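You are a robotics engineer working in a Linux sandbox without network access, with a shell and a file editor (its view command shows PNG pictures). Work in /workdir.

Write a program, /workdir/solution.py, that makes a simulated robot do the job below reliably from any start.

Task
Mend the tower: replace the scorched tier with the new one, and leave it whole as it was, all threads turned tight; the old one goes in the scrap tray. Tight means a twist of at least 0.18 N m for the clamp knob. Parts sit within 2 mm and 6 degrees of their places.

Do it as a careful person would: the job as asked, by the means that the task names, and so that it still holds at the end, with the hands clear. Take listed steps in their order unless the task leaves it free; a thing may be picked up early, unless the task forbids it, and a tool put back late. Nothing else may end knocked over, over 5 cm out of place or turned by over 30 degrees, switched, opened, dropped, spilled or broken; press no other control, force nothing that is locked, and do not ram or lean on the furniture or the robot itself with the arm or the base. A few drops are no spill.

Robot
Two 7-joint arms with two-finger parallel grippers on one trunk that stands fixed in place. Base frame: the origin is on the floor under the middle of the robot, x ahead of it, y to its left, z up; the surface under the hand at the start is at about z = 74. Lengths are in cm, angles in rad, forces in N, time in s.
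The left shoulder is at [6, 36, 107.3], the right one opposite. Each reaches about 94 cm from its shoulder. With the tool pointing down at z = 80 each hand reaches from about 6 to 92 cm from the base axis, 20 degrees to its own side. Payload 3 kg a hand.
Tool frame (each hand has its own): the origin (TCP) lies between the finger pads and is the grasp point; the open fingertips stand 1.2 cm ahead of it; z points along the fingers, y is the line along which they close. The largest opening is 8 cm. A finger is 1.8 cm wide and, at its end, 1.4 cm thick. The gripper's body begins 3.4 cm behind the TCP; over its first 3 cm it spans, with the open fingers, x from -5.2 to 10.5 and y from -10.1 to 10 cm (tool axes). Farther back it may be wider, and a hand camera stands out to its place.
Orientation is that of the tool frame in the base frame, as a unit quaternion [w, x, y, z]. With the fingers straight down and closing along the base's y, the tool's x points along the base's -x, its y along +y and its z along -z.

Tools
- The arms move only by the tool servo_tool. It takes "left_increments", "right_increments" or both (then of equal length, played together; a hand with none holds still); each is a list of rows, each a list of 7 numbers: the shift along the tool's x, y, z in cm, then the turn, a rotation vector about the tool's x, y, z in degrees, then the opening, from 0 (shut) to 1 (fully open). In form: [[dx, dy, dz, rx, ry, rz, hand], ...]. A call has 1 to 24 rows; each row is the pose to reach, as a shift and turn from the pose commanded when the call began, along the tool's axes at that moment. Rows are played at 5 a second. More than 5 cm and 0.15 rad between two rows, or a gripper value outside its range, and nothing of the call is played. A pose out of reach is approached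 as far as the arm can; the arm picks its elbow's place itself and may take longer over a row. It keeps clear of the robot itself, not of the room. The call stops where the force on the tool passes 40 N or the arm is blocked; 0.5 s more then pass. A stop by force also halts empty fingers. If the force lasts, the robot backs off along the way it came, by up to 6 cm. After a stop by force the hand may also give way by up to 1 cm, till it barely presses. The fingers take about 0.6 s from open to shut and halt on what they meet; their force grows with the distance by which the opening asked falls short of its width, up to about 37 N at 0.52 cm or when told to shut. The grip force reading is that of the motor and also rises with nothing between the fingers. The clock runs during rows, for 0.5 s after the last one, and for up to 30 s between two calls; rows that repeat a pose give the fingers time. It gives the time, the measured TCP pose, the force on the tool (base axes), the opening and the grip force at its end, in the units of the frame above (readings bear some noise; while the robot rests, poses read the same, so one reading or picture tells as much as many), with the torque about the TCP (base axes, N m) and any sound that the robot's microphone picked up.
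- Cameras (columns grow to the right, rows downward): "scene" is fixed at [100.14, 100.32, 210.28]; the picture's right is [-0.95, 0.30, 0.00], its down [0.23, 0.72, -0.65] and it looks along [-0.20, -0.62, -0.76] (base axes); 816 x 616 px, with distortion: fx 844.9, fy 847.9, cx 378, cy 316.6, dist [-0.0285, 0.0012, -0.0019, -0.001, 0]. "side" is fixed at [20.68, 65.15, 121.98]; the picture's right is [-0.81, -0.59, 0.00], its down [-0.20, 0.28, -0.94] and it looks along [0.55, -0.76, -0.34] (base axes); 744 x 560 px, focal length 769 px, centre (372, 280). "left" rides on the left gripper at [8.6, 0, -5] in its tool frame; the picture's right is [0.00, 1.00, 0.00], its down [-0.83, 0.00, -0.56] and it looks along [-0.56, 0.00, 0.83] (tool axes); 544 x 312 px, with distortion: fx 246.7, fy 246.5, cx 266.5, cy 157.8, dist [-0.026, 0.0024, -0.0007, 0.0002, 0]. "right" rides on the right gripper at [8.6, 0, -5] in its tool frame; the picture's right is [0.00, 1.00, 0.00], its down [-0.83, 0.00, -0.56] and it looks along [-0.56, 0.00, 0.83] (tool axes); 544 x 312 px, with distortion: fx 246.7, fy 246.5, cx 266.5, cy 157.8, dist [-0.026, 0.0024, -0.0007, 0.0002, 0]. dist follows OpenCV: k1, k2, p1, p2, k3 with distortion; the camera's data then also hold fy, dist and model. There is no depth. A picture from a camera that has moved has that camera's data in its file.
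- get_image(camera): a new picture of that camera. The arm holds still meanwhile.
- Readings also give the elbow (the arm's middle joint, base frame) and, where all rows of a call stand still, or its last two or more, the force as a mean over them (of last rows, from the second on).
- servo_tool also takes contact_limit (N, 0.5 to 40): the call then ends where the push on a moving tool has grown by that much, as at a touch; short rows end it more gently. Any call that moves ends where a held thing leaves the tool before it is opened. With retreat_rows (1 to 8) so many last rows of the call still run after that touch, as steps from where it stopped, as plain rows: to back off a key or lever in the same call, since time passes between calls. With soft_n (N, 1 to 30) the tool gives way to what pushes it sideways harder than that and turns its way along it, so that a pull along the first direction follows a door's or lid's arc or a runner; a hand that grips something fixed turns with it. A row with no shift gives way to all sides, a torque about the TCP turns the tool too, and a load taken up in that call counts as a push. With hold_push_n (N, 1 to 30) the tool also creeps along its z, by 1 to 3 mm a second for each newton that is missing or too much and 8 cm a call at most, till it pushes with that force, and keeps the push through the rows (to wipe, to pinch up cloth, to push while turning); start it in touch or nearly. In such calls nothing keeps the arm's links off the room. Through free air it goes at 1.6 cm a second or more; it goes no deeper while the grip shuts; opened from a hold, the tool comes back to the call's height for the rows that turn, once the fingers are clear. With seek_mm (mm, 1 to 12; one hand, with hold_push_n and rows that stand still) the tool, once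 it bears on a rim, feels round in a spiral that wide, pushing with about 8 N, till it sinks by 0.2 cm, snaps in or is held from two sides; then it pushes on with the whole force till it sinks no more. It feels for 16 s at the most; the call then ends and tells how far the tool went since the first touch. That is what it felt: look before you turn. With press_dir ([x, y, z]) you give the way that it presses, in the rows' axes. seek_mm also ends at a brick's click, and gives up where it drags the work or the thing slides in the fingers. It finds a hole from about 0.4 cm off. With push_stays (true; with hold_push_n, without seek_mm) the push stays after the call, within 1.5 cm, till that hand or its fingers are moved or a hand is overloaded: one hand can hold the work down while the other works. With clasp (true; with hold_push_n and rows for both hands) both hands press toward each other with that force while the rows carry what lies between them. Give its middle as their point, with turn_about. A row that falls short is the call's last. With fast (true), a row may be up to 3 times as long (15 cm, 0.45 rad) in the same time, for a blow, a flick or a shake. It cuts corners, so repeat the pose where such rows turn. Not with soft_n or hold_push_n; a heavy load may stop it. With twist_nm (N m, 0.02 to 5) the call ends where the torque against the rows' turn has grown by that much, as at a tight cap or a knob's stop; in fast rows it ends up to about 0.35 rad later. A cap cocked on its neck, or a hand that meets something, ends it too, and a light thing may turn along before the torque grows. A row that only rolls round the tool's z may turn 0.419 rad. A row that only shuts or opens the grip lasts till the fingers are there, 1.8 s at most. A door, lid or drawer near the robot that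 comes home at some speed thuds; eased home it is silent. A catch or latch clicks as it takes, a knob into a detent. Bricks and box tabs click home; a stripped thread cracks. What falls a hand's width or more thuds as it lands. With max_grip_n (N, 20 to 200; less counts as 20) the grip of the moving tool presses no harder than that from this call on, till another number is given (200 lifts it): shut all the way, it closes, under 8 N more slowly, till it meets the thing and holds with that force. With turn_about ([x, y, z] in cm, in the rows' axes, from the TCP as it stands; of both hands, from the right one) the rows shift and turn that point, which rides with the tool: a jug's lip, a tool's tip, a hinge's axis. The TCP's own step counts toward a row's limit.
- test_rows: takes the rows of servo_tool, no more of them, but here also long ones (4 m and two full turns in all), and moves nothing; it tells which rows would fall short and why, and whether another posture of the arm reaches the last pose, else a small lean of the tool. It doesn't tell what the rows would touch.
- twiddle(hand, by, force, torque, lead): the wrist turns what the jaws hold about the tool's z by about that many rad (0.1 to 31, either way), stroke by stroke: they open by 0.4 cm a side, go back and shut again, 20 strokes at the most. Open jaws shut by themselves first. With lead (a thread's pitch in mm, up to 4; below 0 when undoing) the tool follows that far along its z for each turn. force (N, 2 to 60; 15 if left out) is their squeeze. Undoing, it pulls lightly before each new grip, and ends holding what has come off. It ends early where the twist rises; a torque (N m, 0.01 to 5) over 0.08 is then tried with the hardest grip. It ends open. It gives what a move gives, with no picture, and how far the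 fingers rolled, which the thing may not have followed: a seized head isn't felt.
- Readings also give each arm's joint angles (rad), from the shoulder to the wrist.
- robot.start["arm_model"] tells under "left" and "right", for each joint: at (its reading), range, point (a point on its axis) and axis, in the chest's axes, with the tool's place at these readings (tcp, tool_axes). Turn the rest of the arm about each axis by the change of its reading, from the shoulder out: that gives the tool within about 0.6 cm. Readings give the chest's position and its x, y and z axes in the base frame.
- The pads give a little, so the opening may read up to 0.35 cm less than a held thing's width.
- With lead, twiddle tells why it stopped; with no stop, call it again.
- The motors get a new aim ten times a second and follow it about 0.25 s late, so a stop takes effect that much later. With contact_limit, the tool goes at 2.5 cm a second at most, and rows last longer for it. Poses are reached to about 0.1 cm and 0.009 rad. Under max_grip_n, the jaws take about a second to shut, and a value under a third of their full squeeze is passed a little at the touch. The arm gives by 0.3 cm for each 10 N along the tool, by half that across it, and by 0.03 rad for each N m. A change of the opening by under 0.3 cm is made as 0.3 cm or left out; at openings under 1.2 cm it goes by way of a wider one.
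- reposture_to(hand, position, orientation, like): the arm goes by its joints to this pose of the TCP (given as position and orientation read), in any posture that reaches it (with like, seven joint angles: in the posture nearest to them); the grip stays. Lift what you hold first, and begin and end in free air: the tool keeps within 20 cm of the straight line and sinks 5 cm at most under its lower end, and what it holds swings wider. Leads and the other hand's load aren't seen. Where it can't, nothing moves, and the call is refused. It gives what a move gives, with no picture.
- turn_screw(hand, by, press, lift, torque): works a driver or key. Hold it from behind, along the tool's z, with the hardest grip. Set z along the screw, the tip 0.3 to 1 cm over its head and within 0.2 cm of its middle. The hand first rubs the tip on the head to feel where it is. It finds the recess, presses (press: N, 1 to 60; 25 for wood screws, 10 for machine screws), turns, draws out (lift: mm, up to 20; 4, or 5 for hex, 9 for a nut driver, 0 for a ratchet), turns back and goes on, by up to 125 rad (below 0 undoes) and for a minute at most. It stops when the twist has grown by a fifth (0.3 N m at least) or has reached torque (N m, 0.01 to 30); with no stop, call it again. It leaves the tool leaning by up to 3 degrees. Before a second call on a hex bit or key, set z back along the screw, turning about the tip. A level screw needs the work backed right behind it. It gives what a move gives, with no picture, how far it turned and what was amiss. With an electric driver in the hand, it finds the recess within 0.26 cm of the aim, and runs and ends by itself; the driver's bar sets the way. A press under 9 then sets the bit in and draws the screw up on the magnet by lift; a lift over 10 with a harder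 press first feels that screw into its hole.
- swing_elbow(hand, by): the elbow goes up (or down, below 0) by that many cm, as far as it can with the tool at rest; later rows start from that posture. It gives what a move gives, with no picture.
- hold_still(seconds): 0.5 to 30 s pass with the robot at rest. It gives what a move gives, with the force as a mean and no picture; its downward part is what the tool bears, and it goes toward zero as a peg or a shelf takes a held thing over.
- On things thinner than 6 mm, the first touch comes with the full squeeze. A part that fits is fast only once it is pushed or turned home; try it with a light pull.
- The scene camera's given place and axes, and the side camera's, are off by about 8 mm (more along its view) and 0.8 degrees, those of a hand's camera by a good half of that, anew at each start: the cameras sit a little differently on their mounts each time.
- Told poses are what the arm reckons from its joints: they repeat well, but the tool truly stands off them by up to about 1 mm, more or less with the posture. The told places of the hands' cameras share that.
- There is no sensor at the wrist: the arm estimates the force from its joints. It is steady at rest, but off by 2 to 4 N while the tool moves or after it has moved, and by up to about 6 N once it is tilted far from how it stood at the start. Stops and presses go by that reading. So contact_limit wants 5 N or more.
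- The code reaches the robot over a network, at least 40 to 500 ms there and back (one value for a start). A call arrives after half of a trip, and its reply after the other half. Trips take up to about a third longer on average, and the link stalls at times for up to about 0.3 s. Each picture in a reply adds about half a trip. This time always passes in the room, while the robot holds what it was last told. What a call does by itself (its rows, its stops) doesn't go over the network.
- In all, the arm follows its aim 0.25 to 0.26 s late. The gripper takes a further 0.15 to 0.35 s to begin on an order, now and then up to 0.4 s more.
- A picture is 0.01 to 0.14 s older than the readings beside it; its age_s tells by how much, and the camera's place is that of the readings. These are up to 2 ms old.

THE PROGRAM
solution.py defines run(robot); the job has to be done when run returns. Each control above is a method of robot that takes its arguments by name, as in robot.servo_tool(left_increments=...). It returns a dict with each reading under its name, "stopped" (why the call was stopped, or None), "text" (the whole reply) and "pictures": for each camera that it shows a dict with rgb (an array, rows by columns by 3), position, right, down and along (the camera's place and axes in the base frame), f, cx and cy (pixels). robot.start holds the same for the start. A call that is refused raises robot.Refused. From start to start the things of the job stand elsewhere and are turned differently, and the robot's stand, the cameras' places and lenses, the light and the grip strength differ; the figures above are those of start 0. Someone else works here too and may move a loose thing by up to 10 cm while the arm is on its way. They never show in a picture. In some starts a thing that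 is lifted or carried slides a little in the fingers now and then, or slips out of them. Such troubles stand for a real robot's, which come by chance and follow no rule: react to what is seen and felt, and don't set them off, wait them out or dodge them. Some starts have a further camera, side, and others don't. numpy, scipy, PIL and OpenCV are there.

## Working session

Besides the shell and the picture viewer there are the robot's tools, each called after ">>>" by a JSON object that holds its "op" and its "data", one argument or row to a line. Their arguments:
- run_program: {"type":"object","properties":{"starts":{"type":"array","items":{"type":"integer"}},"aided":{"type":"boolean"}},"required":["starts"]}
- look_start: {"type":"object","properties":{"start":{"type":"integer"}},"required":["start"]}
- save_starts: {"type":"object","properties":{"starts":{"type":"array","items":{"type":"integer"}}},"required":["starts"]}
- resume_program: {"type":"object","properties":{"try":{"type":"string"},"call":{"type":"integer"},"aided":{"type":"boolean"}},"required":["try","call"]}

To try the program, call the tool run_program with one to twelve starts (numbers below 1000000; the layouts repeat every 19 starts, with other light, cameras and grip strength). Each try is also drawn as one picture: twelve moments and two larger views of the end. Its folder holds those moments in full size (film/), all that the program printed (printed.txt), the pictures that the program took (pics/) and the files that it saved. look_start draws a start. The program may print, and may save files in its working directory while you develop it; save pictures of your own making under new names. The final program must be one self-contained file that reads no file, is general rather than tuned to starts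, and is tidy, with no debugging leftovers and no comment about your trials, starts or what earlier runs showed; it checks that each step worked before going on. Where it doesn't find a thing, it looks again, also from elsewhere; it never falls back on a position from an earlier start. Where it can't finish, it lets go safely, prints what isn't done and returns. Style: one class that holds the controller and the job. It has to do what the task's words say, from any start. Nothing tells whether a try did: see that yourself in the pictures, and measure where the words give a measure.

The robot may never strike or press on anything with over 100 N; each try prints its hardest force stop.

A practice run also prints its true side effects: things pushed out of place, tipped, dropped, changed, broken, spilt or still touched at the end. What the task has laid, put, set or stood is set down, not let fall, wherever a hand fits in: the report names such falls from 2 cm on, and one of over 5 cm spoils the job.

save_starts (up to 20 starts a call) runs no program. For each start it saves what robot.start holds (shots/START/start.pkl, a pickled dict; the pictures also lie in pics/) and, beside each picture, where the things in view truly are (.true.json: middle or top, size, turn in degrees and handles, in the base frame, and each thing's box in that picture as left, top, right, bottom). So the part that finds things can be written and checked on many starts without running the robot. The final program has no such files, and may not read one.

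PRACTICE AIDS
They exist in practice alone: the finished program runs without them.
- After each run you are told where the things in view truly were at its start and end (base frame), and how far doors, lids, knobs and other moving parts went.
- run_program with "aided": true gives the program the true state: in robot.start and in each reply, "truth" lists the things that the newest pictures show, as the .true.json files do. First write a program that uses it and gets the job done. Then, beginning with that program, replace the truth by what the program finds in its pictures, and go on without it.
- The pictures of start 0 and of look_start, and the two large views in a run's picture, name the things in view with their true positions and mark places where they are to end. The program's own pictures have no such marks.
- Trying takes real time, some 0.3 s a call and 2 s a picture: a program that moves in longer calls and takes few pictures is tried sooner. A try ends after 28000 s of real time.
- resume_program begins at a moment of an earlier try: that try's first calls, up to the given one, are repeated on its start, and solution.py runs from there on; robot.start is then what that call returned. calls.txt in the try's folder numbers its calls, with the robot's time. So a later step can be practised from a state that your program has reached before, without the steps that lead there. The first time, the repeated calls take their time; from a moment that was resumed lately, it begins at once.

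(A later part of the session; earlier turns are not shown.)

```bash
cd /workdir && cat src/b_eye.py src/c_plan.py
```

```text
# Each paint's brightness, redness and blueness against the mat's, and how much they vary.
TONES = np.array([[0.00, 0.03, 0.01, 0.50, 0.12, 0.06],
                  [0.15, 1.05, -0.55, 0.55, 0.25, 0.35],
                  [0.15, -0.15, 0.55, 0.50, 0.35, 0.17],
                  [0.35, 0.38, 0.15, 0.35, 0.09, 0.08],
                  [-0.25, 0.42, 0.15, 0.35, 0.09, 0.07],
                  [0.75, 0.43, 0.10, 0.35, 0.08, 0.08],
                  [0.55, 0.52, -0.35, 0.35, 0.12, 0.25],
                  [-0.90, 0.45, 0.12, 0.60, 0.20, 0.15],
                  [0.00, 1.45, 0.04, 0.45, 0.22, 0.10],
                  [0.00, 0.55, -0.05, 0.90, 0.18, 0.22],
                  [0.65, 0.45, 0.08, 0.70, 0.10, 0.10]], np.float32)
RESTING = (5.0, 5.0, 0.01, 0.03, 0.03, 30.0)


def make_view(picture, mount, doubt, blinds):
    """A picture with its camera, corrected by the mount's error, and how like each paint it is."""
    told = frame(picture["position"])
    told[:3, :3] = Rotation.from_matrix(np.c_[picture["right"], picture["down"], picture["along"]]).as_matrix()
    rgb = picture["rgb"].astype(np.float32)
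    view = SimpleNamespace(pose=told @ mount, doubt=doubt, blinds=blinds, rgb=rgb, size=np.array(rgb.shape[1::-1]),
                           dist=np.array(picture.get("dist", np.zeros(5)), float),
                           centre=np.array([picture["cx"], picture["cy"]]),
                           focal=np.array([picture["f"], picture.get("fy", picture["f"])]))
    logs = np.log(cv2.GaussianBlur(rgb, (0, 0), 0.6) + 10)
    tone = np.dstack([logs.mean(2), logs[..., 0] - logs[..., 1], logs[..., 2] - logs[..., 1]])
    green = (rgb[..., 1] > 1.2 * rgb[..., 0]) & (rgb[..., 1] > rgb[..., 2])
    probes = project(view, GRID[::4, ::4].reshape(-1, 3))
    columns, rows = probes[in_picture(view, probes)].astype(int).T
    mat = tone[rows, columns][green[rows, columns]]
    tone -= np.median(mat if len(mat) > 8 else tone[green] if green.any() else tone[0], axis=0)
    distance = (((tone[:, :, None] - TONES[:, :3]) / TONES[:, 3:]) ** 2).sum(3)
    view.like = np.ascontiguousarray(1 / (1 + (distance / 5) ** 2).transpose(2, 0, 1))
    return view


def in_picture(view, pixels, border=2):
    return ((pixels > border) & (pixels < view.size - 1 - border)).all(-1)


def visible_edges(view, model, pose, others):
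    """The model's edge points between two paints, their normals in the picture and those paints."""
    eye, turn = view.pose[:3, 3], pose[:3, :3].T
    points = apply(pose, model.edges[:, :3])
    pixels = project(view, points)
    facing = np.einsum("nkd,nd->nk", model.edges[:, 6:].reshape(-1, 2, 3) @ turn, points - eye)
    keep = np.flatnonzero(in_picture(view, pixels, 4) & (facing.min(1) < 0))
    if not len(keep):
        return np.zeros((0, 3)), np.zeros((0, 2)), np.zeros((0, 2), int)
    points, pixels = points[keep], pixels[keep]
    normals = unit(project(view, points + 0.01 * model.edges[keep, 3:6] @ turn) - pixels)[:, ::-1] * (1, -1)
    beside = pixels[:, None] + np.array([-2.0, -0.1, 0.1, 2.0])[:, None] * normals[:, None]
    depths, paints = cast([(model, pose), *others, *view.blinds], eye, rays_through(view, beside.reshape(-1, 2)))
    depths, paints = depths.reshape(-1, 4), paints.reshape(-1, 4)
    good = ((paints[:, 0] == paints[:, 1]) & (paints[:, 1] != paints[:, 2]) & (paints[:, 2] == paints[:, 3])
            & (paints != UNKNOWN).all(1)
            & (np.abs(depths[:, 1:3].min(1) - np.linalg.norm(points - eye, axis=1)) < 0.25))
    return model.edges[keep[good], :3], normals[good], paints[good, 1:3]


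def match_edges(view, pixels, normals, paints, reach):
    """How far along its normal each edge lies in the picture, and how well the paints fit there."""
    steps = np.arange(-reach - 2.5, reach + 2.6, 0.5)
    lines = pixels[:, None] + steps[:, None] * normals[:, None]
    tangents = normals[:, None, ::-1] * (1, -1)
    colours = sum(sample(view.rgb, lines + k * tangents) for k in (-1, 0, 1)) / 3
    slope = np.linalg.norm(ndimage.gaussian_filter1d(colours, 1.4, axis=1, order=1), axis=2)
    like, rows = np.array([sample(layer, lines) for layer in view.like]), np.arange(len(pixels))
    fitting = np.sqrt(like[paints[:, 0], rows, :-10] * like[paints[:, 1], rows, 10:])
    before, here, after = slope[:, 4:-6], slope[:, 5:-5], slope[:, 6:-4]
    worth = fitting * here / (here + 4) * (here >= before) * (here > after)
    best = np.argmax(worth / (1 + (steps[5:-5] / reach) ** 2), axis=1)
    shift = (before - after) / np.minimum(2 * (before + after - 2 * here), -1e-6)
    return steps[5 + best] + 0.5 * np.clip(shift[rows, best], -0.5, 0.5), worth[rows, best]


def fit(views, model, pose, others=(), slack=RESTING, axes=np.eye(3), span=0.8):
    """Pull the model's edges onto those in the views, from up to span away.

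    slack is how far the pose may be off along and about the axes. Gives the pose and its likely
    error, the error of the camera's mount, the number of edge points in sight and the share of
    them that the pictures bear out.
    """
    slack = np.r_[slack, np.full(6, views[0].doubt)]
    pivot = frame(apply(pose, model.centre))
    pivot[:3, :3] = axes
    local, change = np.linalg.inv(pivot) @ pose, np.zeros(12)
    distance = np.linalg.norm(pivot[:3, 3] - views[0].pose[:3, 3])

    def moved(by):
        mount = frame(by[6:9], by[9:])
        return (pivot @ frame(by[:3], by[3:6]) @ local, mount,
                [SimpleNamespace(**{**vars(view), "pose": view.pose @ mount}) for view in views])

    def positions(by):
        place, _, cameras = moved(by)
        return np.concatenate([(project(view, apply(place, points)) * normals).sum(1)
                               for view, (points, normals, _) in zip(cameras, edges)])

    for reach in np.geomspace(np.clip(span * views[0].focal[0] / distance, 6, 40), 2, 5).round():
        place, mount, cameras = moved(change)
        edges = [visible_edges(view, model, place, others) for view in cameras]
        found = [match_edges(view, project(view, apply(place, points)), normals, paints, reach)
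                 for view, (points, normals, paints) in zip(cameras, edges) if len(points)]
        if not found:
            return SimpleNamespace(pose=pose, error=np.inf, mount=np.eye(4), count=0, support=0.0)
        misses, worth = np.concatenate(found, axis=1)
        start = positions(change)
        slopes = np.array([positions(change + nudge) - start for nudge in 1e-3 * np.eye(12)]).T * 1e3
        step = np.zeros(12)
        for scale in np.linspace(reach / 2, reach / 4, 5):
            weights = worth / (1 + ((misses - slopes @ step) / scale) ** 2) ** 2 / max(1, reach / 6) ** 2
            covariance = np.linalg.inv((slopes.T * weights) @ slopes + np.diag(slack ** -2))
            step = covariance @ ((slopes.T * weights) @ misses - change / slack ** 2)
        change += step
    place, mount, _ = moved(change)
    borne = (np.abs(misses - slopes @ step) < max(1.0, 15 / distance)) & (worth > 0.15)
    error = 2 * np.sqrt(covariance[0, 0] + covariance[1, 1]) + 0.002 * distance
    return SimpleNamespace(pose=place, error=error, mount=mount, count=len(borne), support=borne.mean())


def halo(corners):
    """Points just outside a shape, with the side from which the mat is seen at each of them."""
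    angles = np.radians(np.arange(0, 360, 15))
    ways, points, normals = np.c_[np.cos(angles), np.sin(angles), 0 * angles], [], []
    for level, outward in ((corners[:, 2].min(), 1), (corners[:, 2].max(), -1)):
        rim = corners[np.abs(corners[:, 2] - level) < 1.0]
        centre = np.r_[rim[:, :2].mean(0), level]
        spans = (((rim - centre) @ ways.T).max(0) + 0.7) / np.maximum(ways @ ways.T, 1e-6)
        points.append(centre + ways * spans.min(1)[:, None])
        normals.append(outward * ways + 0.3 * UP)
    return np.vstack(points), np.vstack(normals)


def likeness(view, layers, clear, model, pose, places):
    """How well the paints fit the model, posed so and shifted to each place, with mat round it."""
    points, normals, paints = (values[:200] for values in model.skin)
    ring, sides = halo(apply(pose, model.corners))
    spots = places[:, None] + np.r_[apply(pose, points), ring]
    pixels = project(view, spots)
    facing = np.maximum((unit(view.pose[:3, 3] - spots) * np.r_[normals @ pose[:3, :3].T, sides]).sum(2), 0)
    seen = in_picture(view, pixels) * sample(clear, pixels) * facing
    paints, scores, total = np.r_[paints, np.full(len(ring), MAT)], 0.0, 0.0
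    for paint in np.unique(paints):
        own = paints == paint
        weight = seen[:, own].sum(1) + 1e-6
        like = (sample(layers[paint], pixels[:, own]) * seen[:, own]).sum(1) / weight
        scores += np.sqrt(weight) * np.log((like + 0.05) / 0.4)
        total += np.sqrt(facing[:, own].sum(1))
    return scores / total


def search(view, model, poses, places, others, count=3):
    """Fits of the model from the likeliest of these poses, each shifted to any of these places."""
    clear = np.ones(view.like.shape[1:], np.float32)
    for blind, place in [*view.blinds, *others]:
        for corners in blind.pieces:
            if ((apply(place, corners) - view.pose[:3, 3]) @ view.pose[:3, 2]).min() > 0:
                cv2.fillConvexPoly(clear, cv2.convexHull(project(view, apply(place, corners)).astype(np.int32)), 0)
    places = places[in_picture(view, project(view, places + apply(poses[0], model.centre)), -10)]
    if not len(places):
        return []
    size = int(np.clip(200 / (view.pose[2, 3] - TABLE), 3, 13)) | 1
    soft = [cv2.blur(layer, (3, 3)) for layer in view.like]
    wide = [cv2.dilate(layer, np.ones((size, size))) for layer in soft]
    wide[MAT], wide[RED], wide[PRINT] = soft[MAT], soft[RED], soft[PRINT]
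    scores = np.max([likeness(view, wide, clear, model, pose, places) for pose in poses[::3]], axis=0)
    nearby, fits = box(np.linspace(-1.2, 1.2, 7), np.linspace(-1.2, 1.2, 7), [0]), []
    while len(fits) < count and scores.max() > 0:
        place = places[scores.argmax()]
        scores[np.linalg.norm(places - place, axis=1) < 3] = -1
        fine = np.array([likeness(view, soft, clear, model, pose, place + nearby) for pose in poses])
        k, spot = np.unravel_index(fine.argmax(), fine.shape)
        fits.append(fit([view], model, frame(place + nearby[spot]) @ poses[k], others))
    return fits


CELL, MAP_CORNER, MAP_SHAPE = 0.5, np.array([-10.0, -70.0]), (280, 280)
SPOTS = box(np.arange(46.0, 82, 3), np.arange(-33.0, 34, 3), [TABLE])
HEADINGS = np.arange(0.0, 360, 15)
# The outline of the open hand, its camera and the wrist, in the tool's frame.
HAND = np.vstack([box((-1, 1), (-5.5, 5.5), [1.3]), box([0], (-6.5, 6.5), [-1.8]),
                  box((-1.9, 1.9), np.linspace(-10, 10, 7), (-3.4, -7, -10.5)),
                  box([-5.2], (-1.6, 1.6), (-4.4, -8.2)), box([9.6], (-1.2, 1.2), [-4.9]),
                  box([11.2], (-1.2, 1.2), [-6.9]), box([6], [0], [-7]), box((-2, 2), [9], [-13]),
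                  *(outline(4.6, 4.6, z)[::5] for z in (-11, -15, -19, -27)),
                  *(outline(4.6, 4.6, z)[2::5] for z in (-11, -15, -23))])


def wrap(angle, period=360):
    return (angle + period / 2) % period - period / 2


def yaw_of(pose):
    """The heading of a part's faces, whichever way up it lies."""
    axis = pose[:3, np.argmin(np.abs(pose[2, :2]) - (0.5, 0))]
    return np.degrees(np.arctan2(axis[1], axis[0]))


def pose_of(stances):
    heading, pitch = np.radians(stances[..., 3]), np.radians(stances[..., 4])
    ahead = np.stack([np.cos(heading), np.sin(heading), 0 * heading], -1)
    x = ahead * np.sin(pitch)[..., None] + UP * np.cos(pitch)[..., None]
    z = ahead * np.cos(pitch)[..., None] - UP * np.sin(pitch)[..., None]
    poses = np.zeros((*heading.shape, 4, 4))
    poses[..., :3, :], poses[..., 3, 3] = np.stack([x, np.cross(z, x), z, stances[..., :3]], -1), 1
    return poses


def stance_of(pose):
    angles = np.arctan2([pose[0, 1], -pose[2, 2]], [-pose[1, 1], pose[2, 0]])
    return np.r_[pose[:3, 3], np.degrees(angles)]


def shifted(stances, back=0.0, up=0.0):
    """The stances drawn back along the fingers, and raised."""
    shift = up * UP - back * pose_of(stances)[..., :3, 2]
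    return np.concatenate([stances[..., :3] + shift, stances[..., 3:]], -1)


def grasp_stances(parts, grasp, points, headings):
    """The stances that hold these parts, standing at each point, from each heading."""
    pitch, height = grasp
    short = 0.0 if pitch > 45 else 1.0 if len(parts) == 1 else 1.3
    stances = np.zeros((len(points), len(headings), 5)) + (0, 0, height, 0, pitch)
    stances[..., :3] += points[:, None]
    stances[..., :2] -= short * np.c_[np.cos(np.radians(headings)), np.sin(np.radians(headings))]
    stances[..., 3] = headings
    return stances


def grasps_for(parts, on_rod):
    """The grasps (pitch, height over the underside) that suit these parts, with their drawbacks."""
    if parts == ("knob",):
        return {(90, 2.0): 0.0} if on_rod else {(90, 2.0): 0.0, (105, 2.0): 2.0, (75, 2.0): 2.0}
    if parts[0] in ("lid", "charger"):
        height = 1.4 if parts[0] == "lid" else 2.1
        return {(90, height): 0.0, (105, height + 0.2): 1.0, (75, height + 0.2): 1.0}
    if len(parts) > 1:
        return {(30, 2.7): 0.0}
    return {(30, 2.7): 0.0, (40, 2.9): 1.0, **({} if on_rod else {(90, 2.7): 0.0, (110, 2.7): 0.5, (70, 2.7): 0.5})}


def posture(hand, poses):
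    """How strained the arm is at these poses, its last joint's angle and points under its forearm."""
    along = poses[..., :3, 2]
    wrist = flange = poses[..., :3, 3] - 20.7 * along
    for _ in range(4):
        reach, out = np.linalg.norm(wrist - hand.shoulder, axis=-1), unit(wrist - hand.shoulder)
        bow = np.arccos(np.clip((reach ** 2 + 39.3 ** 2 - 32.7 ** 2) / (2 * 39.3 * reach), -1, 1)) + 0.21
        forearm = out * np.cos(bow)[..., None] + unit(out * out[..., 2:] - UP) * np.sin(bow)[..., None]
        hinge = unit(np.cross(forearm, along))
        crank = np.cross(along, hinge)
        wrist = flange - 8.8 * crank
    bend = np.degrees(np.arccos(np.clip((forearm * along).sum(-1), -1, 1)))
    twist = np.degrees(np.arccos(np.clip((hinge * unit(np.cross(UP, out))).sum(-1), -1, 1)))
    roll = np.degrees(np.arctan2(-(crank * poses[..., :3, 1]).sum(-1), -(crank * poses[..., :3, 0]).sum(-1)))
    roll = wrap(hand.side * roll + 45) - 45
    excess = np.maximum([(reach - 63) / 8.7, (32 - reach) / 8, (bend - 110) / 45, (twist - 100) / 50,
                         (np.abs(roll + 45) - 125) / 32], 0)
    strain = np.where(excess.max(0) > 1, np.inf, 4 * (excess ** 3).sum(0))
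    arm = wrist[..., None, :] - np.array([[0], [0], [0], [10], [20]]) * forearm[..., None, :]
    return strain, roll, arm + np.array([[0, 0, -6.5], [5, 0, -4], [-5, 0, -4], [0, 0, -7], [0, 0, -8]])


def middle_heading(hand, points, pitch=90):
    """The heading in the middle of those that the wrist can turn through at these points."""
    way = points[..., :2] - hand.shoulder[:2]
    return np.degrees(np.arctan2(way[..., 1], way[..., 0])) + 180 - hand.side * 0.75 * (min(pitch, 90) - 30)


def cells_of(points):
    return np.clip(((points[..., :2] - MAP_CORNER) / CELL).round().astype(np.int32), 0, np.array(MAP_SHAPE) - 1)


def terrain(piles, margin):
    """A map of how high things reach on the table, each grown by the margin."""
    heights = np.full(MAP_SHAPE, TABLE, np.float32)
    for pile in piles:
        for corners in model_of(pile.parts).pieces if pile.parts != ("leaflet",) else ():
            corners, layer = apply(pile.pose, corners), np.zeros(MAP_SHAPE, np.float32)
            cv2.fillConvexPoly(layer, cv2.convexHull(cells_of(corners)[:, ::-1].copy()), corners[:, 2].max() + margin / 2)
            heights = np.maximum(heights, layer)
    size = 2 * round(margin / CELL) + 1
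    heights = cv2.dilate(heights, cv2.getStructuringElement(cv2.MORPH_ELLIPSE, (size, size)))
    cells = np.dstack([*np.indices(MAP_SHAPE) * CELL + MAP_CORNER[:, None, None], 0 * heights])
    for pile in piles:
        if pile.parts == ("leaflet",):
            x, y, _ = apply(np.linalg.inv(pile.pose), cells).transpose(2, 0, 1) + margin - 0.8
            heights = np.maximum(heights, TABLE + np.clip(1.86 * x, 0, 28) * (y > -22 - 3 * pile.error))
    # The work place ends at a wall on the right and at the neighbour's things on the left.
    return np.maximum(heights, np.select([cells[..., 1] < -47 + margin, cells[..., 1] > 48 - margin], [200, TABLE + 8]))


def hand_points(poses, extra=np.zeros((0, 3))):
    return np.r_[HAND, extra] @ poses[..., :3, :3].swapaxes(-1, -2) + poses[..., None, :3, 3]


def ground(heights, points):
    cells = cells_of(points)
    return heights[cells[..., 0], cells[..., 1]]


def effort(hand, stances, maps, lift=0.0):
    """What speaks against coming in along the fingers to these stances, and lifting from there."""
    poses = pose_of(stances)
    cost, _, arm = posture(hand, poses)
    cost = np.maximum(cost, posture(hand, pose_of(shifted(stances, up=lift)))[0])
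    good, crowding = np.isfinite(cost), 0.0
    points = np.concatenate([hand_points(poses[good]), arm[good]], -2)
    for back in (0, 3.5, 7, 10.5):
        swept = points - back * poses[good][:, None, :3, 2]
        for heights, weight in zip(maps, (40.0, 1.5, 0.3)):
            floor = ground(heights, swept)
            crowding = np.maximum(crowding, weight * np.minimum((floor - swept[..., 2]).max(-1), 4))
    cost[good] += np.where(crowding < 30, crowding, np.inf)
    return cost


def routes(hand, start, goal, heights, load_points):
    """Paths of stances from the start to the goal over the terrain, the best first."""
    found, carrying = [], len(load_points) > 0
    for winding, upright, tuck in product((0, -360, 360), (0, 1)[:2 - carrying], (0, 9)):
        change = goal - start
        change[3] = wrap(change[3]) + winding
        if abs(change[3]) > 330:
            continue
        length = np.linalg.norm(change[:2]) + 0.3 * np.abs(change[3:]).sum() + 25 * upright + tuck
        t = np.linspace(0, 1, int(length / 1.5) + 3)
        middle, path = np.clip(np.minimum(t, 1 - t) / 0.25, 0, 1), start + t[:, None] * change
        if upright:
            path[:, 4] += middle * (90 - path[:, 4])
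        path[:, :2] += tuck * middle[:, None] * unit(hand.shoulder[:2] - path[:, :2])
        if carrying:
            path[:, 2] = min(start[2], goal[2])
        points = hand_points(pose_of(path), load_points)
        run = np.r_[0, np.linalg.norm(np.diff(points[:, :, :2], axis=0), axis=2).max(1).cumsum()]
        floor = np.maximum(ground(heights, points), TABLE + 1.5)
        if not carrying:
            floor[np.minimum(run, run[-1] - run) > 6] += 2
            floor[np.minimum(run, run[-1] - run) > 9] = floor[np.minimum(run, run[-1] - run) > 9].clip(TABLE + 17)
        need = path[:, 2] + np.maximum((floor - points[..., 2]).max(1), 0)
        need[[0, -1]] = np.maximum(need[[0, -1]], (start[2], goal[2]))
        path[:, 2] = (ndimage.maximum_filter1d(need, 3) - 1.2 * np.abs(run[:, None] - run)).max(1)
        path = np.vstack([start, path, start + change])
        strain = posture(hand, pose_of(path[2:-2]))[0]
        if path[:, 2].max() < 140:
            found.append((length + 5 * strain.clip(0, 40).max() + 100 * np.isinf(strain).mean(), path))
    return [path for _, path in sorted(found, key=lambda item: item[0])]


def resample(path, shift, turn):
    """Stances along the path, no more than shift cm and turn degrees apart, easing in and out."""
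    steps = np.diff(path, axis=0)
    sizes = np.maximum(np.linalg.norm(steps[:, :3], axis=1) / shift, np.linalg.norm(steps[:, 3:], axis=1) / turn)
    marks = np.r_[0, np.cumsum(sizes + 1e-9)]
    paces = np.ones(int(marks[-1]) + 2) if marks[-1] > 2 else np.ones(int(np.ceil(marks[-1])))
    paces[[0, -1]] = 0.5
    stops = np.cumsum(paces) / paces.sum() * marks[-1]
    return np.stack([np.interp(stops, marks, column) for column in path.T], -1)
```

```bash
cd /workdir && sed -n 1,360p src/d_job.py
```

```text
HELD = (0.6, 0.1, 0.6, 2.0, 6.0, 2.0)
STROKE = 252.0
PITCH = 0.1
PARKED = (38.0, 31.0, 120.0, 160.0, 90.0)
OVERVIEWS = ((46, 14, 112, 180, 90), (60, 20, 108, 120, 90), (60, 0, 106, 180, 90), (48, 4, 104, 250, 90),
             (44, 26, 102, 180, 90))


class Mishap(Exception):
    """A step went wrong in a way that looking again and trying anew may mend."""


class Pile:
    """Parts that stand on one another, from the bottom up, and where they were last seen."""

    def __init__(self, parts, pose, error):
        self.parts, self.pose, self.error = parts, pose, error

    def seat(self, level):
        """The pose of the part at this level."""
        return self.pose @ frame(height_of(self.parts[:level]) * UP)


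def trusted(found, least=40):
    return found.count >= least and found.support >= 0.68


def merit(found):
    return (found.support - 0.5) * np.sqrt(found.count)


def width_of(parts):
    return 2.9 if parts == ("knob",) else 5.37


class Mender:
    """Controls both arms and does the job, one move of a pile of parts at a time."""

    def __init__(self, robot):
        self.robot = robot
        self.hands = [SimpleNamespace(name=name, side=side, mount=np.eye(4), doubt=0.4, grip=1.0, load=None, inside=False,
                                      shoulder=np.add(robot.start["chest position"], robot.start["arm_model"][name]["point"][0]))
                      for name, side in (("left", 1), ("right", -1))]
        self.piles, self.shunned, self.tight = [], [], False
        self.missing = [("foot", "scorched", *MENDED[2:]), ("tray",), ("new",), ("leaflet",)]
        self.note(robot.start)
        self.views = [self.view(hand, robot.start) for hand in self.hands]

    # Moving

    def note(self, reply):
        for hand in self.hands:
            hand.pose = frame(reply[f"{hand.name}_position"])
            hand.pose[:3, :3] = Rotation.from_quat(np.roll(reply[f"{hand.name}_orientation"], -1)).as_matrix()
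            hand.stance, hand.opening = stance_of(hand.pose), reply[f"{hand.name}_opening"]
            hand.force = np.array(reply[f"{hand.name}_ft_force"])
        return reply["stopped"] or ""

    def play(self, hand, rows, **limits):
        """Play the rows; gives why they were stopped, if they were."""
        stopped = self.note(self.robot.servo_tool(**{f"{hand.name}_increments": np.array(rows).tolist()}, **limits))
        if hand.load and ("left the tool" in stopped or hand.opening < width_of(hand.load) - 0.5):
            parts, hand.load = hand.load, None
            self.missing.append(parts)
            raise Mishap(f"the {parts[0]} part slipped out of the {hand.name} hand")
        return stopped

    def rows_to(self, hand, stances):
        steps = np.linalg.inv(hand.pose) @ pose_of(np.asarray(stances))
        turns = Rotation.from_matrix(steps[:, :3, :3]).as_rotvec(degrees=True)
        return np.c_[steps[:, :3, 3], turns, np.full(len(steps), hand.grip)]

    def from_here(self, hand, stances):
        path = np.vstack([hand.stance, stances])
        path[:, 3] = np.unwrap(path[:, 3], period=360)
        return path

    def follow(self, hand, stances, pace=None, **limits):
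        stances = resample(self.from_here(hand, stances), pace or (2.5 if hand.load else 4.2), 7.0)
        for first in range(0, len(stances), 24):
            stopped = self.play(hand, self.rows_to(hand, stances[first:first + 24]), **limits)
            if stopped or self.miss(hand, stances[first:first + 24][-1]) > 1.5:
                break
        return stopped

    def miss(self, hand, stance):
        return np.linalg.norm(hand.stance[:3] - stance[:3]) + 0.15 * np.abs(wrap(hand.stance[3:] - stance[3:])).sum()

    def reachable(self, hand, stances):
        path = self.from_here(hand, stances)
        path = resample(path, max(6.0, np.abs(np.diff(path[:, :3], axis=0)).sum() / 8), 40.0)[:24]
        return "short by" not in self.robot.test_rows(**{f"{hand.name}_increments": self.rows_to(hand, path).tolist()})["text"]

    def set_grip(self, hand, width):
        if abs(hand.grip - width / 8) > 0.01:
            hand.grip = width / 8
            self.play(hand, [[0, 0, 0, 0, 0, 0, hand.grip]])

    def load_points(self, hand):
        if not hand.load:
            return np.zeros((0, 3))
        low, high = model_of(hand.load).corners.min(0), model_of(hand.load).corners.max(0)
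        return apply(hand.hold, box(*np.linspace(low, high, 3).T))

    def travel(self, hand, goal):
        """Take the hand through free air to the stance."""
        if self.miss(hand, goal) < 0.5:
            return
        for path in routes(hand, hand.stance, goal, terrain(self.piles, 1.5), self.load_points(hand))[:5]:
            if self.reachable(hand, path[1:]):
                if not self.follow(hand, path[1:]) and self.miss(hand, goal) < 1.5:
                    return
                break
        self.shunned.append((hand, goal))
        raise Mishap(f"the {hand.name} hand did not get to {goal.round()}")

    def settle(self, hand, stance, **limits):
        """Go straight to the stance, and make good what the arm falls short of it."""
        for _ in range(3):
            self.follow(hand, [stance], **limits)
            if self.miss(hand, stance) < 0.15:
                break
        if self.miss(hand, stance) > 0.6:
            self.shunned.append((hand, stance))
            raise Mishap(f"the {hand.name} hand was held up on its way in")

    def entry(self, hand, stance):
        """Where the hand begins to come in along its fingers to the stance."""
        entries = np.array([shifted(stance, back) for back in (10.5, 8.0, 6.0, 4.5)])
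        return entries[np.argmin(posture(hand, pose_of(entries))[0].clip(0, 9) + (0, 1.5, 3, 4.5))]

    def back_off(self, hand):
        """Get the hand, and what it holds, out from among the parts."""
        if hand.inside and hand.load:
            bottom, tower = apply(hand.pose, hand.hold[:3, 3]), self.pile_with("foot")
            on_rod = tower and np.linalg.norm(bottom[:2] - tower.pose[:2, 3]) < 2.5
            rise = max(TABLE + (ROD_TIP + 1.3 if on_rod else 3.0) - bottom[2], 0.5)
            goal = shifted(hand.stance, up=rise)
            self.follow(hand, [goal], pace=1.2)
            if self.miss(hand, goal) > 1.0:
                raise Mishap(f"the {hand.load[0]} part does not come up")
        elif hand.inside:
            self.set_grip(hand, max(8 * hand.grip, min(hand.opening + 1.6, 8.0)))
            self.follow(hand, [self.entry(hand, hand.stance)], pace=2.5)
        hand.inside = False

    def park(self, hand):
        self.travel(hand, np.multiply(PARKED, (1, hand.side, 1, hand.side, 1)))

    def make_room(self, hand):
        self.park(self.hands[hand is self.hands[0]])

    # Seeing

    def pile_with(self, name):
        return next((pile for pile in self.piles if name in pile.parts), None)

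    def scene(self, without=None):
        return [(model_of(pile.parts), pile.pose) for pile in self.piles if pile is not without]

    def blinds(self, hand, pose):
        """What the hand hides from its own camera."""
        fingers = [(finger_model(), pose @ frame(turn=turn * UP) @ frame((0, hand.opening / 2, 0))) for turn in (0, 180)]
        return fingers + ([(model_of(hand.load), pose @ hand.hold)] if hand.load else [])

    def view(self, hand, reply=None):
        picture = (reply or self.robot.get_image(camera=hand.name))["pictures"][hand.name]
        hand.view = make_view(picture, hand.mount, hand.doubt, self.blinds(hand, hand.pose))
        hand.lens = np.linalg.inv(hand.pose) @ hand.view.pose
        return hand.view

    def look(self, hand):
        """Take a picture and bring all that it shows up to date; gives the piles that it shows well."""
        view = self.view(hand)
        if hand.load:
            self.check_hold(hand, view)
        seen = [pile for pile in list(self.piles) if self.refresh(view, pile)]
        if self.missing:
            raise Mishap(f"the {self.missing[0][0]} is no longer where it was")
        return seen

    def refresh(self, view, pile):
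        model, others = model_of(pile.parts), self.scene(pile)
        found = fit([view], model, pile.pose, others)
        least = 15 if pile.parts == ("knob",) else 30
        if found.count >= least and not trusted(found, least) and pile.parts != ("leaflet",):
            gone = found.support < 0.3
            found = self.seek_in([view], pile.parts, pile) or found
            if gone and not trusted(found, least):
                self.piles.remove(pile)
                self.missing.append(pile.parts)
        pile.error = min(pile.error + 0.01, max(pile.error, 0.2))
        if not trusted(found, least):
            return False
        if found.error < pile.error or np.linalg.norm(found.pose[:3, 3] - pile.pose[:3, 3]) > 2 * found.error + 0.05:
            pile.pose, pile.error = found.pose, found.error
        return found.error < 0.3 + 3 * view.doubt

    def seek_in(self, views, parts, former=None):
        """The best fit of these parts in the views, near where they formerly stood or anywhere."""
        places, turns = GRID.reshape(-1, 3), range(0, 180 if parts == ("tray",) else 90, 10)
        if former:
            places = places[np.linalg.norm(places - former.pose[:3, 3], axis=1) < 13]
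        if parts == ("leaflet",):
            places, turns = GRID[30:].reshape(-1, 3), range(-12, 13, 3)
        elif parts == ("knob",):
            turns = [0]
        poses = [frame(turn=turn * UP) for turn in turns]
        fits = [found for view in views for found in search(view, model_of(parts), poses, places, self.scene(former))
                if trusted(found, {"knob": 15, "tray": 110}.get(parts[0], 60))
                and all(np.linalg.norm(found.pose[:2, 3] - pile.pose[:2, 3]) > 3.5
                        for pile in self.piles if pile is not former and pile.parts != ("tray",))]
        return max(fits, key=merit, default=None)

    def shows(self, view, parts, pose, others):
        """Whether the view bears out the topmost of these parts."""
        top = pose @ frame(height_of(parts[:-1]) * UP)
        below = [(model_of(parts[:-1]), pose)] if len(parts) > 1 else []
        found = fit([view], model_of(parts[-1:]), top, below + others, (0.1, 0.1, 0.5, 0.1, 0.1, 3.0), span=0.6)
        return found if found.count >= 10 and found.support >= 0.55 else None

    def identify(self, views):
        """Find in the views what is missing: whole or in pieces, on the rod or on the table."""
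        for parts in list(self.missing):
            tower = self.pile_with("foot")
            runs = sorted(((a, b) for b in range(len(parts) + 1) for a in range(b)), key=lambda run: run[0] - run[1])
            for first, last in runs[:1] if parts[0] == "foot" else runs:
                run = parts[first:last]
                if tower and self.belongs_next(tower, run[0]) and any(
                        self.shows(view, tower.parts + run, tower.pose, self.scene(tower)) for view in views):
                    tower.parts += run
                elif found := self.seek_in(views, run):
                    self.piles.append(Pile(run, found.pose, found.error))
                else:
                    continue
                self.missing.remove(parts)
                self.missing += [rest for rest in (parts[:first], parts[last:]) if rest]
                self.identify(views) if len(run) < len(parts) else None
                break

    def belongs_next(self, tower, name):
        return MENDED[len(tower.parts):][:1] == (name,) or (name == "scorched" and len(tower.parts) == 1)

    def survey(self):
        """Look for what is missing, from one place after another."""
        active = min(self.hands, key=lambda hand: hand.stance[2])
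        views, self.views = self.views or [self.view(active)], []
        self.identify(views)
        for place, hand in product(OVERVIEWS, self.hands):
            if self.missing and not any(other.load for other in self.hands if other is not hand):
                self.make_room(hand)
                self.travel(hand, np.multiply(place, (1, hand.side, 1, hand.side, 1.0)))
                self.identify([self.view(hand)])
        self.missing = [parts for parts in self.missing if parts != ("leaflet",)]
        if self.missing:
            raise Mishap(f"the {self.missing[0][0]} is nowhere to be seen")

    def outlooks(self, hand, pile, stance):
        """Stances near this one and turned like it that show the pile, the best first."""
        ahead = np.array([np.cos(np.radians(stance[3])), np.sin(np.radians(stance[3])), 0])
        shifts = box((-5, 0, 5, 9.5, 15, 20), (-9, -4.5, 0, 4.5, 9), (2, 5.5, 10.5, 15)) @ [-ahead, np.cross(UP, ahead), UP]
        stances = np.vstack([self.entry(hand, stance), stance + np.pad(shifts, ((0, 0), (0, 2)))])
        poses = pose_of(stances)
        strain, _, arm = posture(hand, poses)
        points = np.concatenate([hand_points(poses, self.load_points(hand)), arm], -2)
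        clear = (points[..., 2] > np.maximum(ground(terrain(self.piles, 1.5), points), TABLE + 1)).all(1)
        points, normals, _ = (values[:80] for values in model_of(pile.parts).skin)
        points, normals, worth = apply(pile.pose, points), normals @ pile.pose[:3, :3].T, {}
        for k in np.flatnonzero(clear & np.isfinite(strain)):
            camera = SimpleNamespace(**{**vars(hand.view), "pose": poses[k] @ hand.lens})
            sights = points - camera.pose[:3, 3]
            distances, facing = np.linalg.norm(sights, axis=1), (sights * normals).sum(1) < 0
            depths, _ = cast(self.scene(pile) + self.blinds(hand, poses[k]), camera.pose[:3, 3], unit(sights))
            share = (in_picture(camera, project(camera, points), 10) & (depths > distances))[facing].mean()
            if share > 0.25:
                worth[k] = (min(share, 0.8) - 0.01 * distances.mean() - 0.03 * strain[k]
                            - 0.012 * np.linalg.norm(stances[k] - stances[0]))
        return stances[sorted(worth, key=worth.get, reverse=True)]

    def inspect(self, hand, pile, stance):
        """Look at the pile from near the stance, and from elsewhere till it is seen well."""
        before, tried = pile.pose, []
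        for outlook in self.outlooks(hand, pile, stance):
            if len(tried) < 3 and all(np.linalg.norm(outlook - other) > 6 for other in tried):
                tried.append(outlook)
                self.travel(hand, outlook)
                if pile in self.look(hand):
                    self.check_still(pile, before, 0.8 + 5 * hand.doubt)
                    return hand.view
        self.shunned.append((hand, stance))
        self.piles.remove(pile)
        self.missing.append(pile.parts)
        raise Mishap(f"the {pile.parts[0]} cannot be made out")

    def check_still(self, pile, before, limit):
        turned = 0 if pile.parts == ("knob",) else abs(wrap(yaw_of(pile.pose) - yaw_of(before), 90))
        if np.linalg.norm(pile.pose[:3, 3] - before[:3, 3]) > limit or turned > 10:
            raise Mishap(f"the {pile.parts[0]} has been moved")

    def calibrate(self, hand, pile):
        """Find how the camera sits on its mount, from three sides of the pile."""
        top = pile.seat(len(pile.parts))[:3, 3]
        views = [self.inspect(hand, pile, np.r_[top, middle_heading(hand, top) + turn, 90]) for turn in (100, 0, -100)]
        found = fit(views, model_of(pile.parts), pile.pose, self.scene(pile), span=1.5)
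        if not trusted(found):
            raise Mishap(f"the {hand.name} camera's pictures do not agree")
        hand.mount, hand.lens, hand.doubt = hand.mount @ found.mount, hand.lens @ found.mount, 0.03
        pile.pose, pile.error = found.pose, found.error

    def check_hold(self, hand, view):
        """See whether the load has slid in the fingers."""
        bare = SimpleNamespace(**{**vars(view), "blinds": view.blinds[:2]})
        model, pivot, fits = model_of(hand.load), hand.pose[:3, :3], []
        for x, z, tilt in [(0, 0, 0), *product((-0.7, 0.7), (-0.7, 0.7), (-8, 8))]:
            start = hand.pose @ frame((x, 0, z), (0, tilt, 0)) @ hand.hold
            fits.append(fit([bare], model, start, self.scene(), HELD, pivot, 0.7))
            if fits[0].support > 0.8:
                break
        found = max(fits, key=merit)
        if trusted(found, 12):
            hold = np.linalg.inv(hand.pose) @ found.pose
            tilt = np.arctan2(hold[0, 2], hold[2, 2]) - np.arctan2(hand.hold[0, 2], hand.hold[2, 2])
            slid = frame(turn=(0, wrap(np.degrees(tilt)), 0)) @ hand.hold
            slid[[0, 2], 3] = hold[[0, 2], 3]
            if np.abs(apply(slid, model.corners) - apply(hand.hold, model.corners)).max() > 0.25:
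                hand.hold, view.blinds = slid, [*bare.blinds, (model, found.pose)]

    # Planning

    def maps(self, *without):
        return [terrain([pile for pile in self.piles if pile not in without], margin) for margin in (0.5, 1.5, 3.5)]

    def efforts(self, parts, ways, points, headings, maps, on_rod=False):
        """For each way (hand, grasp), point and heading: the cost of working there and the wrist's winding."""
        costs = np.full((len(ways), len(points), len(headings)), np.inf)
        windings, grasps = np.zeros(costs.shape), grasps_for(parts, on_rod)
        for k, (hand, grasp) in enumerate(ways):
            if grasp in grasps:
                stances = grasp_stances(parts, grasp, points, headings)
                lift = max(TABLE + ROD_TIP + 1.5 - points[0, 2], 2.0) if on_rod else 3.0
                costs[k] = grasps[grasp] + effort(hand, stances, maps, lift)
                for other, stance in self.shunned:
                    costs[k] += 8 * (other is hand) * (np.abs(wrap(stances - stance)) < (12, 12, 16, 20, 8)).all(-1)
                middle = middle_heading(hand, points, grasp[0])[:, None]
                windings[k] = wrap(headings - middle) + wrap(middle - 180)
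        return costs, windings

    def site(self, parts, ways, pile, level, *without):
        """The headings, costs and windings for these parts at that level of the pile, or in the tray."""
        pose, on_rod = pile.seat(level), pile.parts[0] == "foot"
        headings = HEADINGS if parts == ("knob",) else yaw_of(pose) + 90.0 * np.arange(4)
        point, extra = pose[:3, 3], 0.0
        if pile.parts == ("tray",):
            point, headings = apply(pile.pose, 0.4 * UP), yaw_of(pose) + HEADINGS
            extra = np.abs(np.cos(np.radians(HEADINGS))) * -1.5 + 1.5 + np.array(
                [[0 if grasp[0] > 60 else np.inf] for _, grasp in ways])
        costs, windings = self.efforts(parts, ways, point[None], headings, self.maps(pile, *without), on_rod)
        return SimpleNamespace(point=point, headings=headings, costs=costs[:, 0] + extra, windings=windings[:, 0])
```

```bash
cd /workdir && sed -n 361,700p src/d_job.py
```

```text
    def ways(self, parts):
        return list(product(self.hands, grasps_for(parts, False)))

    def free_spots(self, parts, pile):
        """Spots on the table that leave room for the hands wherever they have yet to work."""
        lanes = []
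        for other in self.piles:
            if other.parts[0] != "leaflet" and (other is not pile or other.parts[0] == "foot"):
                fixed = other.parts[0] in ("foot", "tray")
                load = ("new",) if fixed else other.parts
                ways = self.ways(load)
                site = self.site(load, ways, other, int(other.parts[0] == "foot"), pile)
                way, heading = np.unravel_index(site.costs.argmin(), site.costs.shape)
                stance = grasp_stances(load, ways[way][1], site.point[None], site.headings)[0, heading]
                lanes += [hand_points(pose_of(shifted(stance, back))) for back in (0, 3.5, 7, 10.5)]
        lanes, radius = np.vstack(lanes), model_of(parts).corners[:, 0].max() * 1.3
        lanes = lanes[lanes[:, 2] < TABLE + height_of(parts) + 2.5]
        gaps = np.linalg.norm(SPOTS[:, None, :2] - lanes[:, :2], axis=2).min(1, initial=99)
        others = terrain([other for other in self.piles if other is not pile or other.parts[0] == "foot"], radius + 3)
        return SPOTS[(gaps > radius + 2.5) & (ground(others, SPOTS) == TABLE)]

    def plan(self, parts, ways, source, pile, goal, aside):
        """The best way to bring the parts from the source to the goal, by way of a spot on the table if need be.

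        Gives the way, the heading to take them from, and the point and heading to put them at.
        """
        target = self.site(parts, ways, goal, MENDED.index(parts[0]) if parts[0] in MENDED else 0,
                           *([pile] if pile else []))
        stiffness = np.array([0.5 if grasp[0] > 60 else 1.5 for _, grasp in ways])

        def turning(site, windings):
            turn = (site.windings[:, None, None] - windings[..., None]) / 90
            return site.costs[:, None, None] + stiffness[:, None, None, None] * turn ** 2

        direct = turning(source, target.windings[:, None])[:, 0] + target.costs[..., None]
        if len(parts) > 1 and len(source.headings) == 4:
            direct += 3 * (1 - np.eye(4))
        best = np.inf if aside else direct.min()
        spots = self.free_spots(parts, pile) if best > 6 else ()
        if len(spots):
            loose = [pile] if pile and pile.parts[0] != "foot" else []
            costs, windings = self.efforts(parts, ways, spots, HEADINGS, self.maps(*loose))
            first, second = turning(source, windings), (turning(target, windings).min(-1) + costs).min(0)
            second = np.tile(second.reshape(len(spots), 4, -1).min(1), 4)
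            detours = 0.04 * sum(np.linalg.norm(spots - site.point, axis=1) for site in (source, target))
            totals = 5 + first.min(-1) + costs + second + detours[:, None]
            if totals.min() < best:
                way, spot, heading = np.unravel_index(totals.argmin(), totals.shape)
                return ways[way], source.headings[first[way, spot, heading].argmin()], None, spots[spot], HEADINGS[heading]
        if np.isinf(best):
            raise Mishap(f"there is no way to move the {parts[0]} part")
        way, last, first = np.unravel_index(direct.argmin(), direct.shape)
        return ways[way], source.headings[first], goal, target.point, target.headings[last]

    def errand(self, parts):
        """Where these parts are to end, and whether they have to wait on the table first."""
        tower = self.pile_with("foot")
        if parts == ("scorched",):
            return self.pile_with("tray"), False
        return tower, tower.parts != MENDED[:MENDED.index(parts[0])]

    # Handling

    def close_in(self, hand, pile, level, grasp, heading):
        """Bring the open fingers round the part at that level of the pile."""
        parts = pile.parts[level:]

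        def aim():
            face = heading + (0 if parts == ("knob",) else wrap(yaw_of(pile.pose) - heading, 90))
            return grasp_stances(parts, grasp, pile.seat(level)[None, :3, 3], np.array([face]))[0, 0]

        self.make_room(hand)
        self.set_grip(hand, 8.0)
        if hand.doubt > 0.1:
            self.calibrate(hand, pile)
        self.inspect(hand, pile, aim())
        self.travel(hand, self.entry(hand, aim()))
        if not self.reachable(hand, [aim(), shifted(aim(), up=TABLE + ROD_TIP + 1.3 - pile.seat(level)[2, 3] if level else 3)]):
            self.shunned.append((hand, aim()))
            raise Mishap(f"the {hand.name} hand cannot reach the {parts[0]} part that way")
        hand.inside, before = True, pile.pose
        self.follow(hand, [shifted(aim(), 4.5)], pace=2.5)
        self.look(hand)
        self.check_still(pile, before, 0.7)
        self.settle(hand, aim(), contact_limit=12)

    def pick(self, hand, pile, level, grasp, heading):
        """Take the parts from that level up, and lift them clear."""
        parts, screwed = pile.parts[level:], pile.parts[level] == "knob" and level > 0
        if screwed:
            heading = middle_heading(hand, pile.pose[:3, 3]) - STROKE / 2
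        self.close_in(hand, pile, level, grasp, heading)
        if screwed:
            self.unscrew(hand)
        self.set_grip(hand, width_of(parts) - 0.75)
        if abs(hand.opening - width_of(parts)) > 0.3:
            raise Mishap(f"the fingers did not close on the {parts[0]} part")
        seat = pile.seat(level)
        if screwed:
            seat[2, 3] = hand.stance[2] - grasp[1]
        square = frame(seat[:3, 3], (yaw_of(seat) + wrap(hand.stance[3] - yaw_of(seat), 90)) * UP)
        hand.hold = np.linalg.inv(pose_of(hand.stance)) @ square
        hand.hold[1, 3] = 0.0
        hand.load, hand.grasp, pile.parts, pile.error = parts, grasp, pile.parts[:level], 0.15
        if not level:
            self.piles.remove(pile)
        self.back_off(hand)
        self.look(hand)

    def placing(self, hand, point, heading):
        """The stance that stands the load upright at the point."""
        stance = np.r_[0, 0, 0, heading, np.degrees(np.arctan2(-hand.hold[2, 2], hand.hold[0, 2]))]
        stance[:3] = point - pose_of(stance)[:3, :3] @ hand.hold[:3, 3]
        return stance

    def gap(self, hand, level):
        """How far the load's underside is above this level."""
        return apply(hand.pose, hand.hold[:3, 3])[2] - level

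    def lower(self, hand, level):
        """Let the load down till it touches, a little past this level at most; gives the gap that is left."""
        for _ in range(2):
            before = self.gap(hand, level)
            self.follow(hand, [shifted(hand.stance, up=-before - 0.12)], pace=0.5, contact_limit=7)
            if self.gap(hand, level) < 0.15:
                break
        return self.gap(hand, level)

    def release(self, hand):
        parts, hand.load = hand.load, None
        self.set_grip(hand, width_of(parts) + 1.3)
        self.back_off(hand)
        return parts

    def set_down(self, hand, tray, point, heading):
        """Stand the load on the table, or in the tray."""
        if tray:
            self.inspect(hand, tray, self.placing(hand, point, heading))
            point = apply(tray.pose, 0.4 * UP)
        hover, poses = point + (4.0 if tray else 2.5) * UP, [pile.pose for pile in self.piles]
        self.travel(hand, self.placing(hand, hover, heading))
        self.look(hand)
        for pile, before in zip(self.piles, poses):
            self.check_still(pile, before, 0.8 if pile is tray else 2.5)
        hand.inside = True
        self.follow(hand, [self.placing(hand, hover, heading), self.placing(hand, point + UP, heading)], pace=1.2)
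        if self.lower(hand, point[2]) > 0.45:
            self.shunned.append((hand, hand.stance))
            raise Mishap(f"something is in the way of the {hand.load[0]} part")
        pose = frame(point, yaw_of(hand.pose @ hand.hold) * UP)
        self.piles.append(Pile(self.release(hand), pose, 0.3))
        self.look(hand)

    def thread_on(self, hand, tower, heading):
        """Slide the load down the rod onto its seat."""
        knob = hand.load == ("knob",)

        def aim(height):
            face = heading + (0 if knob else wrap(yaw_of(tower.pose) - heading, 90))
            return self.placing(hand, apply(tower.pose, height * UP), face)

        level = height_of(tower.parts) + THREAD * knob
        self.inspect(hand, tower, aim(level))
        before = tower.pose
        self.travel(hand, aim(ROD_TIP + 2.0))
        self.look(hand)
        self.check_still(tower, before, 0.5)
        if not self.reachable(hand, [aim(level)]):
            self.shunned.append((hand, aim(level)))
            raise Mishap(f"the {hand.name} hand cannot reach the seat that way")
        hand.inside = True
        self.settle(hand, aim(ROD_TIP + 0.5))
        for _ in range(6):
            gap = self.lower(hand, TABLE + level)
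            if gap < 0.25:
                break
            if gap < 0.8 and not knob:
                self.nest(hand)
            else:
                self.feel_in(hand, 4.0 if gap > ROD_TIP - level - 0.9 else 2.5)
        else:
            raise Mishap(f"the {hand.load[0]} part does not go down the rod")
        tower.parts, tower.error = tower.parts + hand.load, 0.2
        self.release(hand)
        self.look(hand)

    def feel_in(self, hand, width):
        """Press down lightly and feel round for the hole."""
        self.play(hand, [[0, 0, 0, 0, 0, 0, hand.grip]] * 2, hold_push_n=8, seek_mm=width,
                  press_dir=(-hand.pose[2, :3]).tolist())

    def nest(self, hand):
        """Turn the load to and fro about the rod, so that it drops over the boss below it."""
        bottom = apply(hand.pose, hand.hold[:3, 3]) - 0.15 * UP
        self.follow(hand, [self.placing(hand, bottom, hand.stance[3] + turn) for turn in (5, -5, 0)], contact_limit=15)

    def stroke(self, hand, way, squeeze):
        """Turn the knob by one stroke of the wrist, clockwise for way 1, and go back with open fingers."""
        turns, hand.grip = np.linspace(0, way * STROKE, 12), 0.48
        rows = [[0, 0, PITCH * turn / 360, 0, 0, turn, (width_of(("knob",)) - squeeze) / 8] for turn in turns]
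        if self.play(hand, rows + [[*rows[-1][:5], turn, hand.grip] for turn in turns[::-1]]):
            raise Mishap("the hand was stopped as it turned the knob")

    def unscrew(self, hand):
        """Undo the knob till a light pull lifts it."""
        self.set_grip(hand, 3.85)
        for count in range(1, 17):
            self.stroke(hand, -1, 0.55)
            if count * STROKE / 360 * PITCH > THREAD:
                self.set_grip(hand, 2.2)
                stance, force = hand.stance, hand.force[2]
                if not self.follow(hand, [shifted(stance, up=0.7)], pace=0.1, contact_limit=7) and hand.force[2] > force - 8:
                    return
                self.follow(hand, [stance])
                self.set_grip(hand, 3.85)
        raise Mishap("the knob does not come off")

    def knob_gap(self, hand, tower):
        """How high the knob stands over the lid."""
        found = self.shows(hand.view, tower.parts, tower.pose, self.scene(tower))
        if not found:
            tower.parts = tower.parts[:-1]
            self.missing.append(("knob",))
            raise Mishap("the knob is not on the rod")
        return found.pose[2, 3] - tower.seat(len(tower.parts) - 1)[2, 3]

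    def tighten(self, tower):
        """Run the knob down its thread and turn it tight."""
        parts, level = ("knob",), len(tower.parts) - 1
        ways = list(product(self.hands, grasps_for(parts, True)))
        hand, grasp = ways[self.site(parts, ways, tower, level).costs.min(1).argmin()]
        heading = middle_heading(hand, tower.pose[:3, 3])
        self.make_room(hand)
        self.inspect(hand, tower, np.r_[tower.seat(level + 1)[:3, 3], heading + STROKE / 2, 90])
        gap = np.clip(self.knob_gap(hand, tower), 0, THREAD)
        self.close_in(hand, tower, level, (90, grasp[1] + gap), heading + STROKE / 2)
        self.set_grip(hand, 3.85)
        for _ in range(int(gap / PITCH * 360 / STROKE)):
            self.stroke(hand, 1, 0.25)
        self.follow(hand, [np.r_[hand.stance[:3], hand.stance[3] - 50, 90]])
        stops = 0
        for _ in range(5):
            reply = self.robot.twiddle(hand=hand.name, by=8.0, force=20, torque=0.27, lead=10 * PITCH)
            stops = stops + 1 if "twist" in self.note(reply) else 0
            if stops == 2:
                break
        hand.grip = hand.opening / 8
        self.back_off(hand)
        self.inspect(hand, tower, np.r_[tower.seat(level + 1)[:3, 3], hand.stance[3], 90])
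        if stops < 2 or self.knob_gap(hand, tower) > 0.2:
            raise Mishap("the knob is not tight yet")
        self.tight = True

    # The job

    def scrapped(self):
        tray, tier = self.pile_with("tray"), self.pile_with("scorched")
        if not tray or not tier or tier.parts != ("scorched",):
            return False
        return (np.abs(apply(np.linalg.inv(tray.pose), tier.pose[:3, 3])[:2]) < (5.0, 3.5)).all()

    def deliver(self, hand):
        """Bring what the hand holds to where it belongs, or to a spot on the way there."""
        parts, ways = hand.load, self.ways(hand.load)
        point = apply(hand.pose, hand.hold[:3, 3])
        middle = middle_heading(hand, point, hand.grasp[0])
        source = SimpleNamespace(point=point, headings=hand.stance[3:4],
                                 costs=np.array([[0 if way[0] is hand and way[1] == hand.grasp else np.inf] for way in ways]),
                                 windings=np.full((len(ways), 1), wrap(hand.stance[3] - middle) + wrap(middle - 180)))
        _, _, goal, point, heading = self.plan(parts, ways, source, None, *self.errand(parts))
        if goal and goal.parts[0] == "foot":
            self.thread_on(hand, goal, heading)
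        else:
            self.set_down(hand, goal, point, heading)

    def fetch(self, name):
        """Pick up this part with all that stands on it."""
        pile = self.pile_with(name)
        level = pile.parts.index(name)
        parts, ways = pile.parts[level:], self.ways(pile.parts[level:])
        (hand, grasp), heading, *_ = self.plan(parts, ways, self.site(parts, ways, pile, level), pile, *self.errand(parts))
        self.pick(hand, pile, level, grasp, heading)

    def step(self):
        """Do the next thing that the job needs; False when nothing is left."""
        for hand in self.hands:
            self.back_off(hand)
        if self.missing:
            self.survey()
        tower = self.pile_with("foot")
        if hand := next((hand for hand in self.hands if hand.load), None):
            self.deliver(hand)
        elif "scorched" in tower.parts:
            self.fetch("knob" if "knob" in tower.parts else tower.parts[min(2, len(tower.parts) - 1)])
        elif not self.scrapped():
            self.fetch("scorched")
        elif tower.parts != MENDED:
            self.fetch(MENDED[len(tower.parts)])
        elif not self.tight:
            self.tighten(tower)
        else:
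            return False
        return True

    def work(self):
        mishaps = 0
        for _ in range(70):
            try:
                if not self.step():
                    break
            except (Mishap, self.robot.Refused) as mishap:
                print(f"Trying anew: {mishap}.")
                mishaps += 1
                if mishaps > 16:
                    break
        for hand in self.hands:
            self.park(hand)
        print("Done." if self.tight else "Not done.")


def run(robot):
    Mender(robot).work()
```

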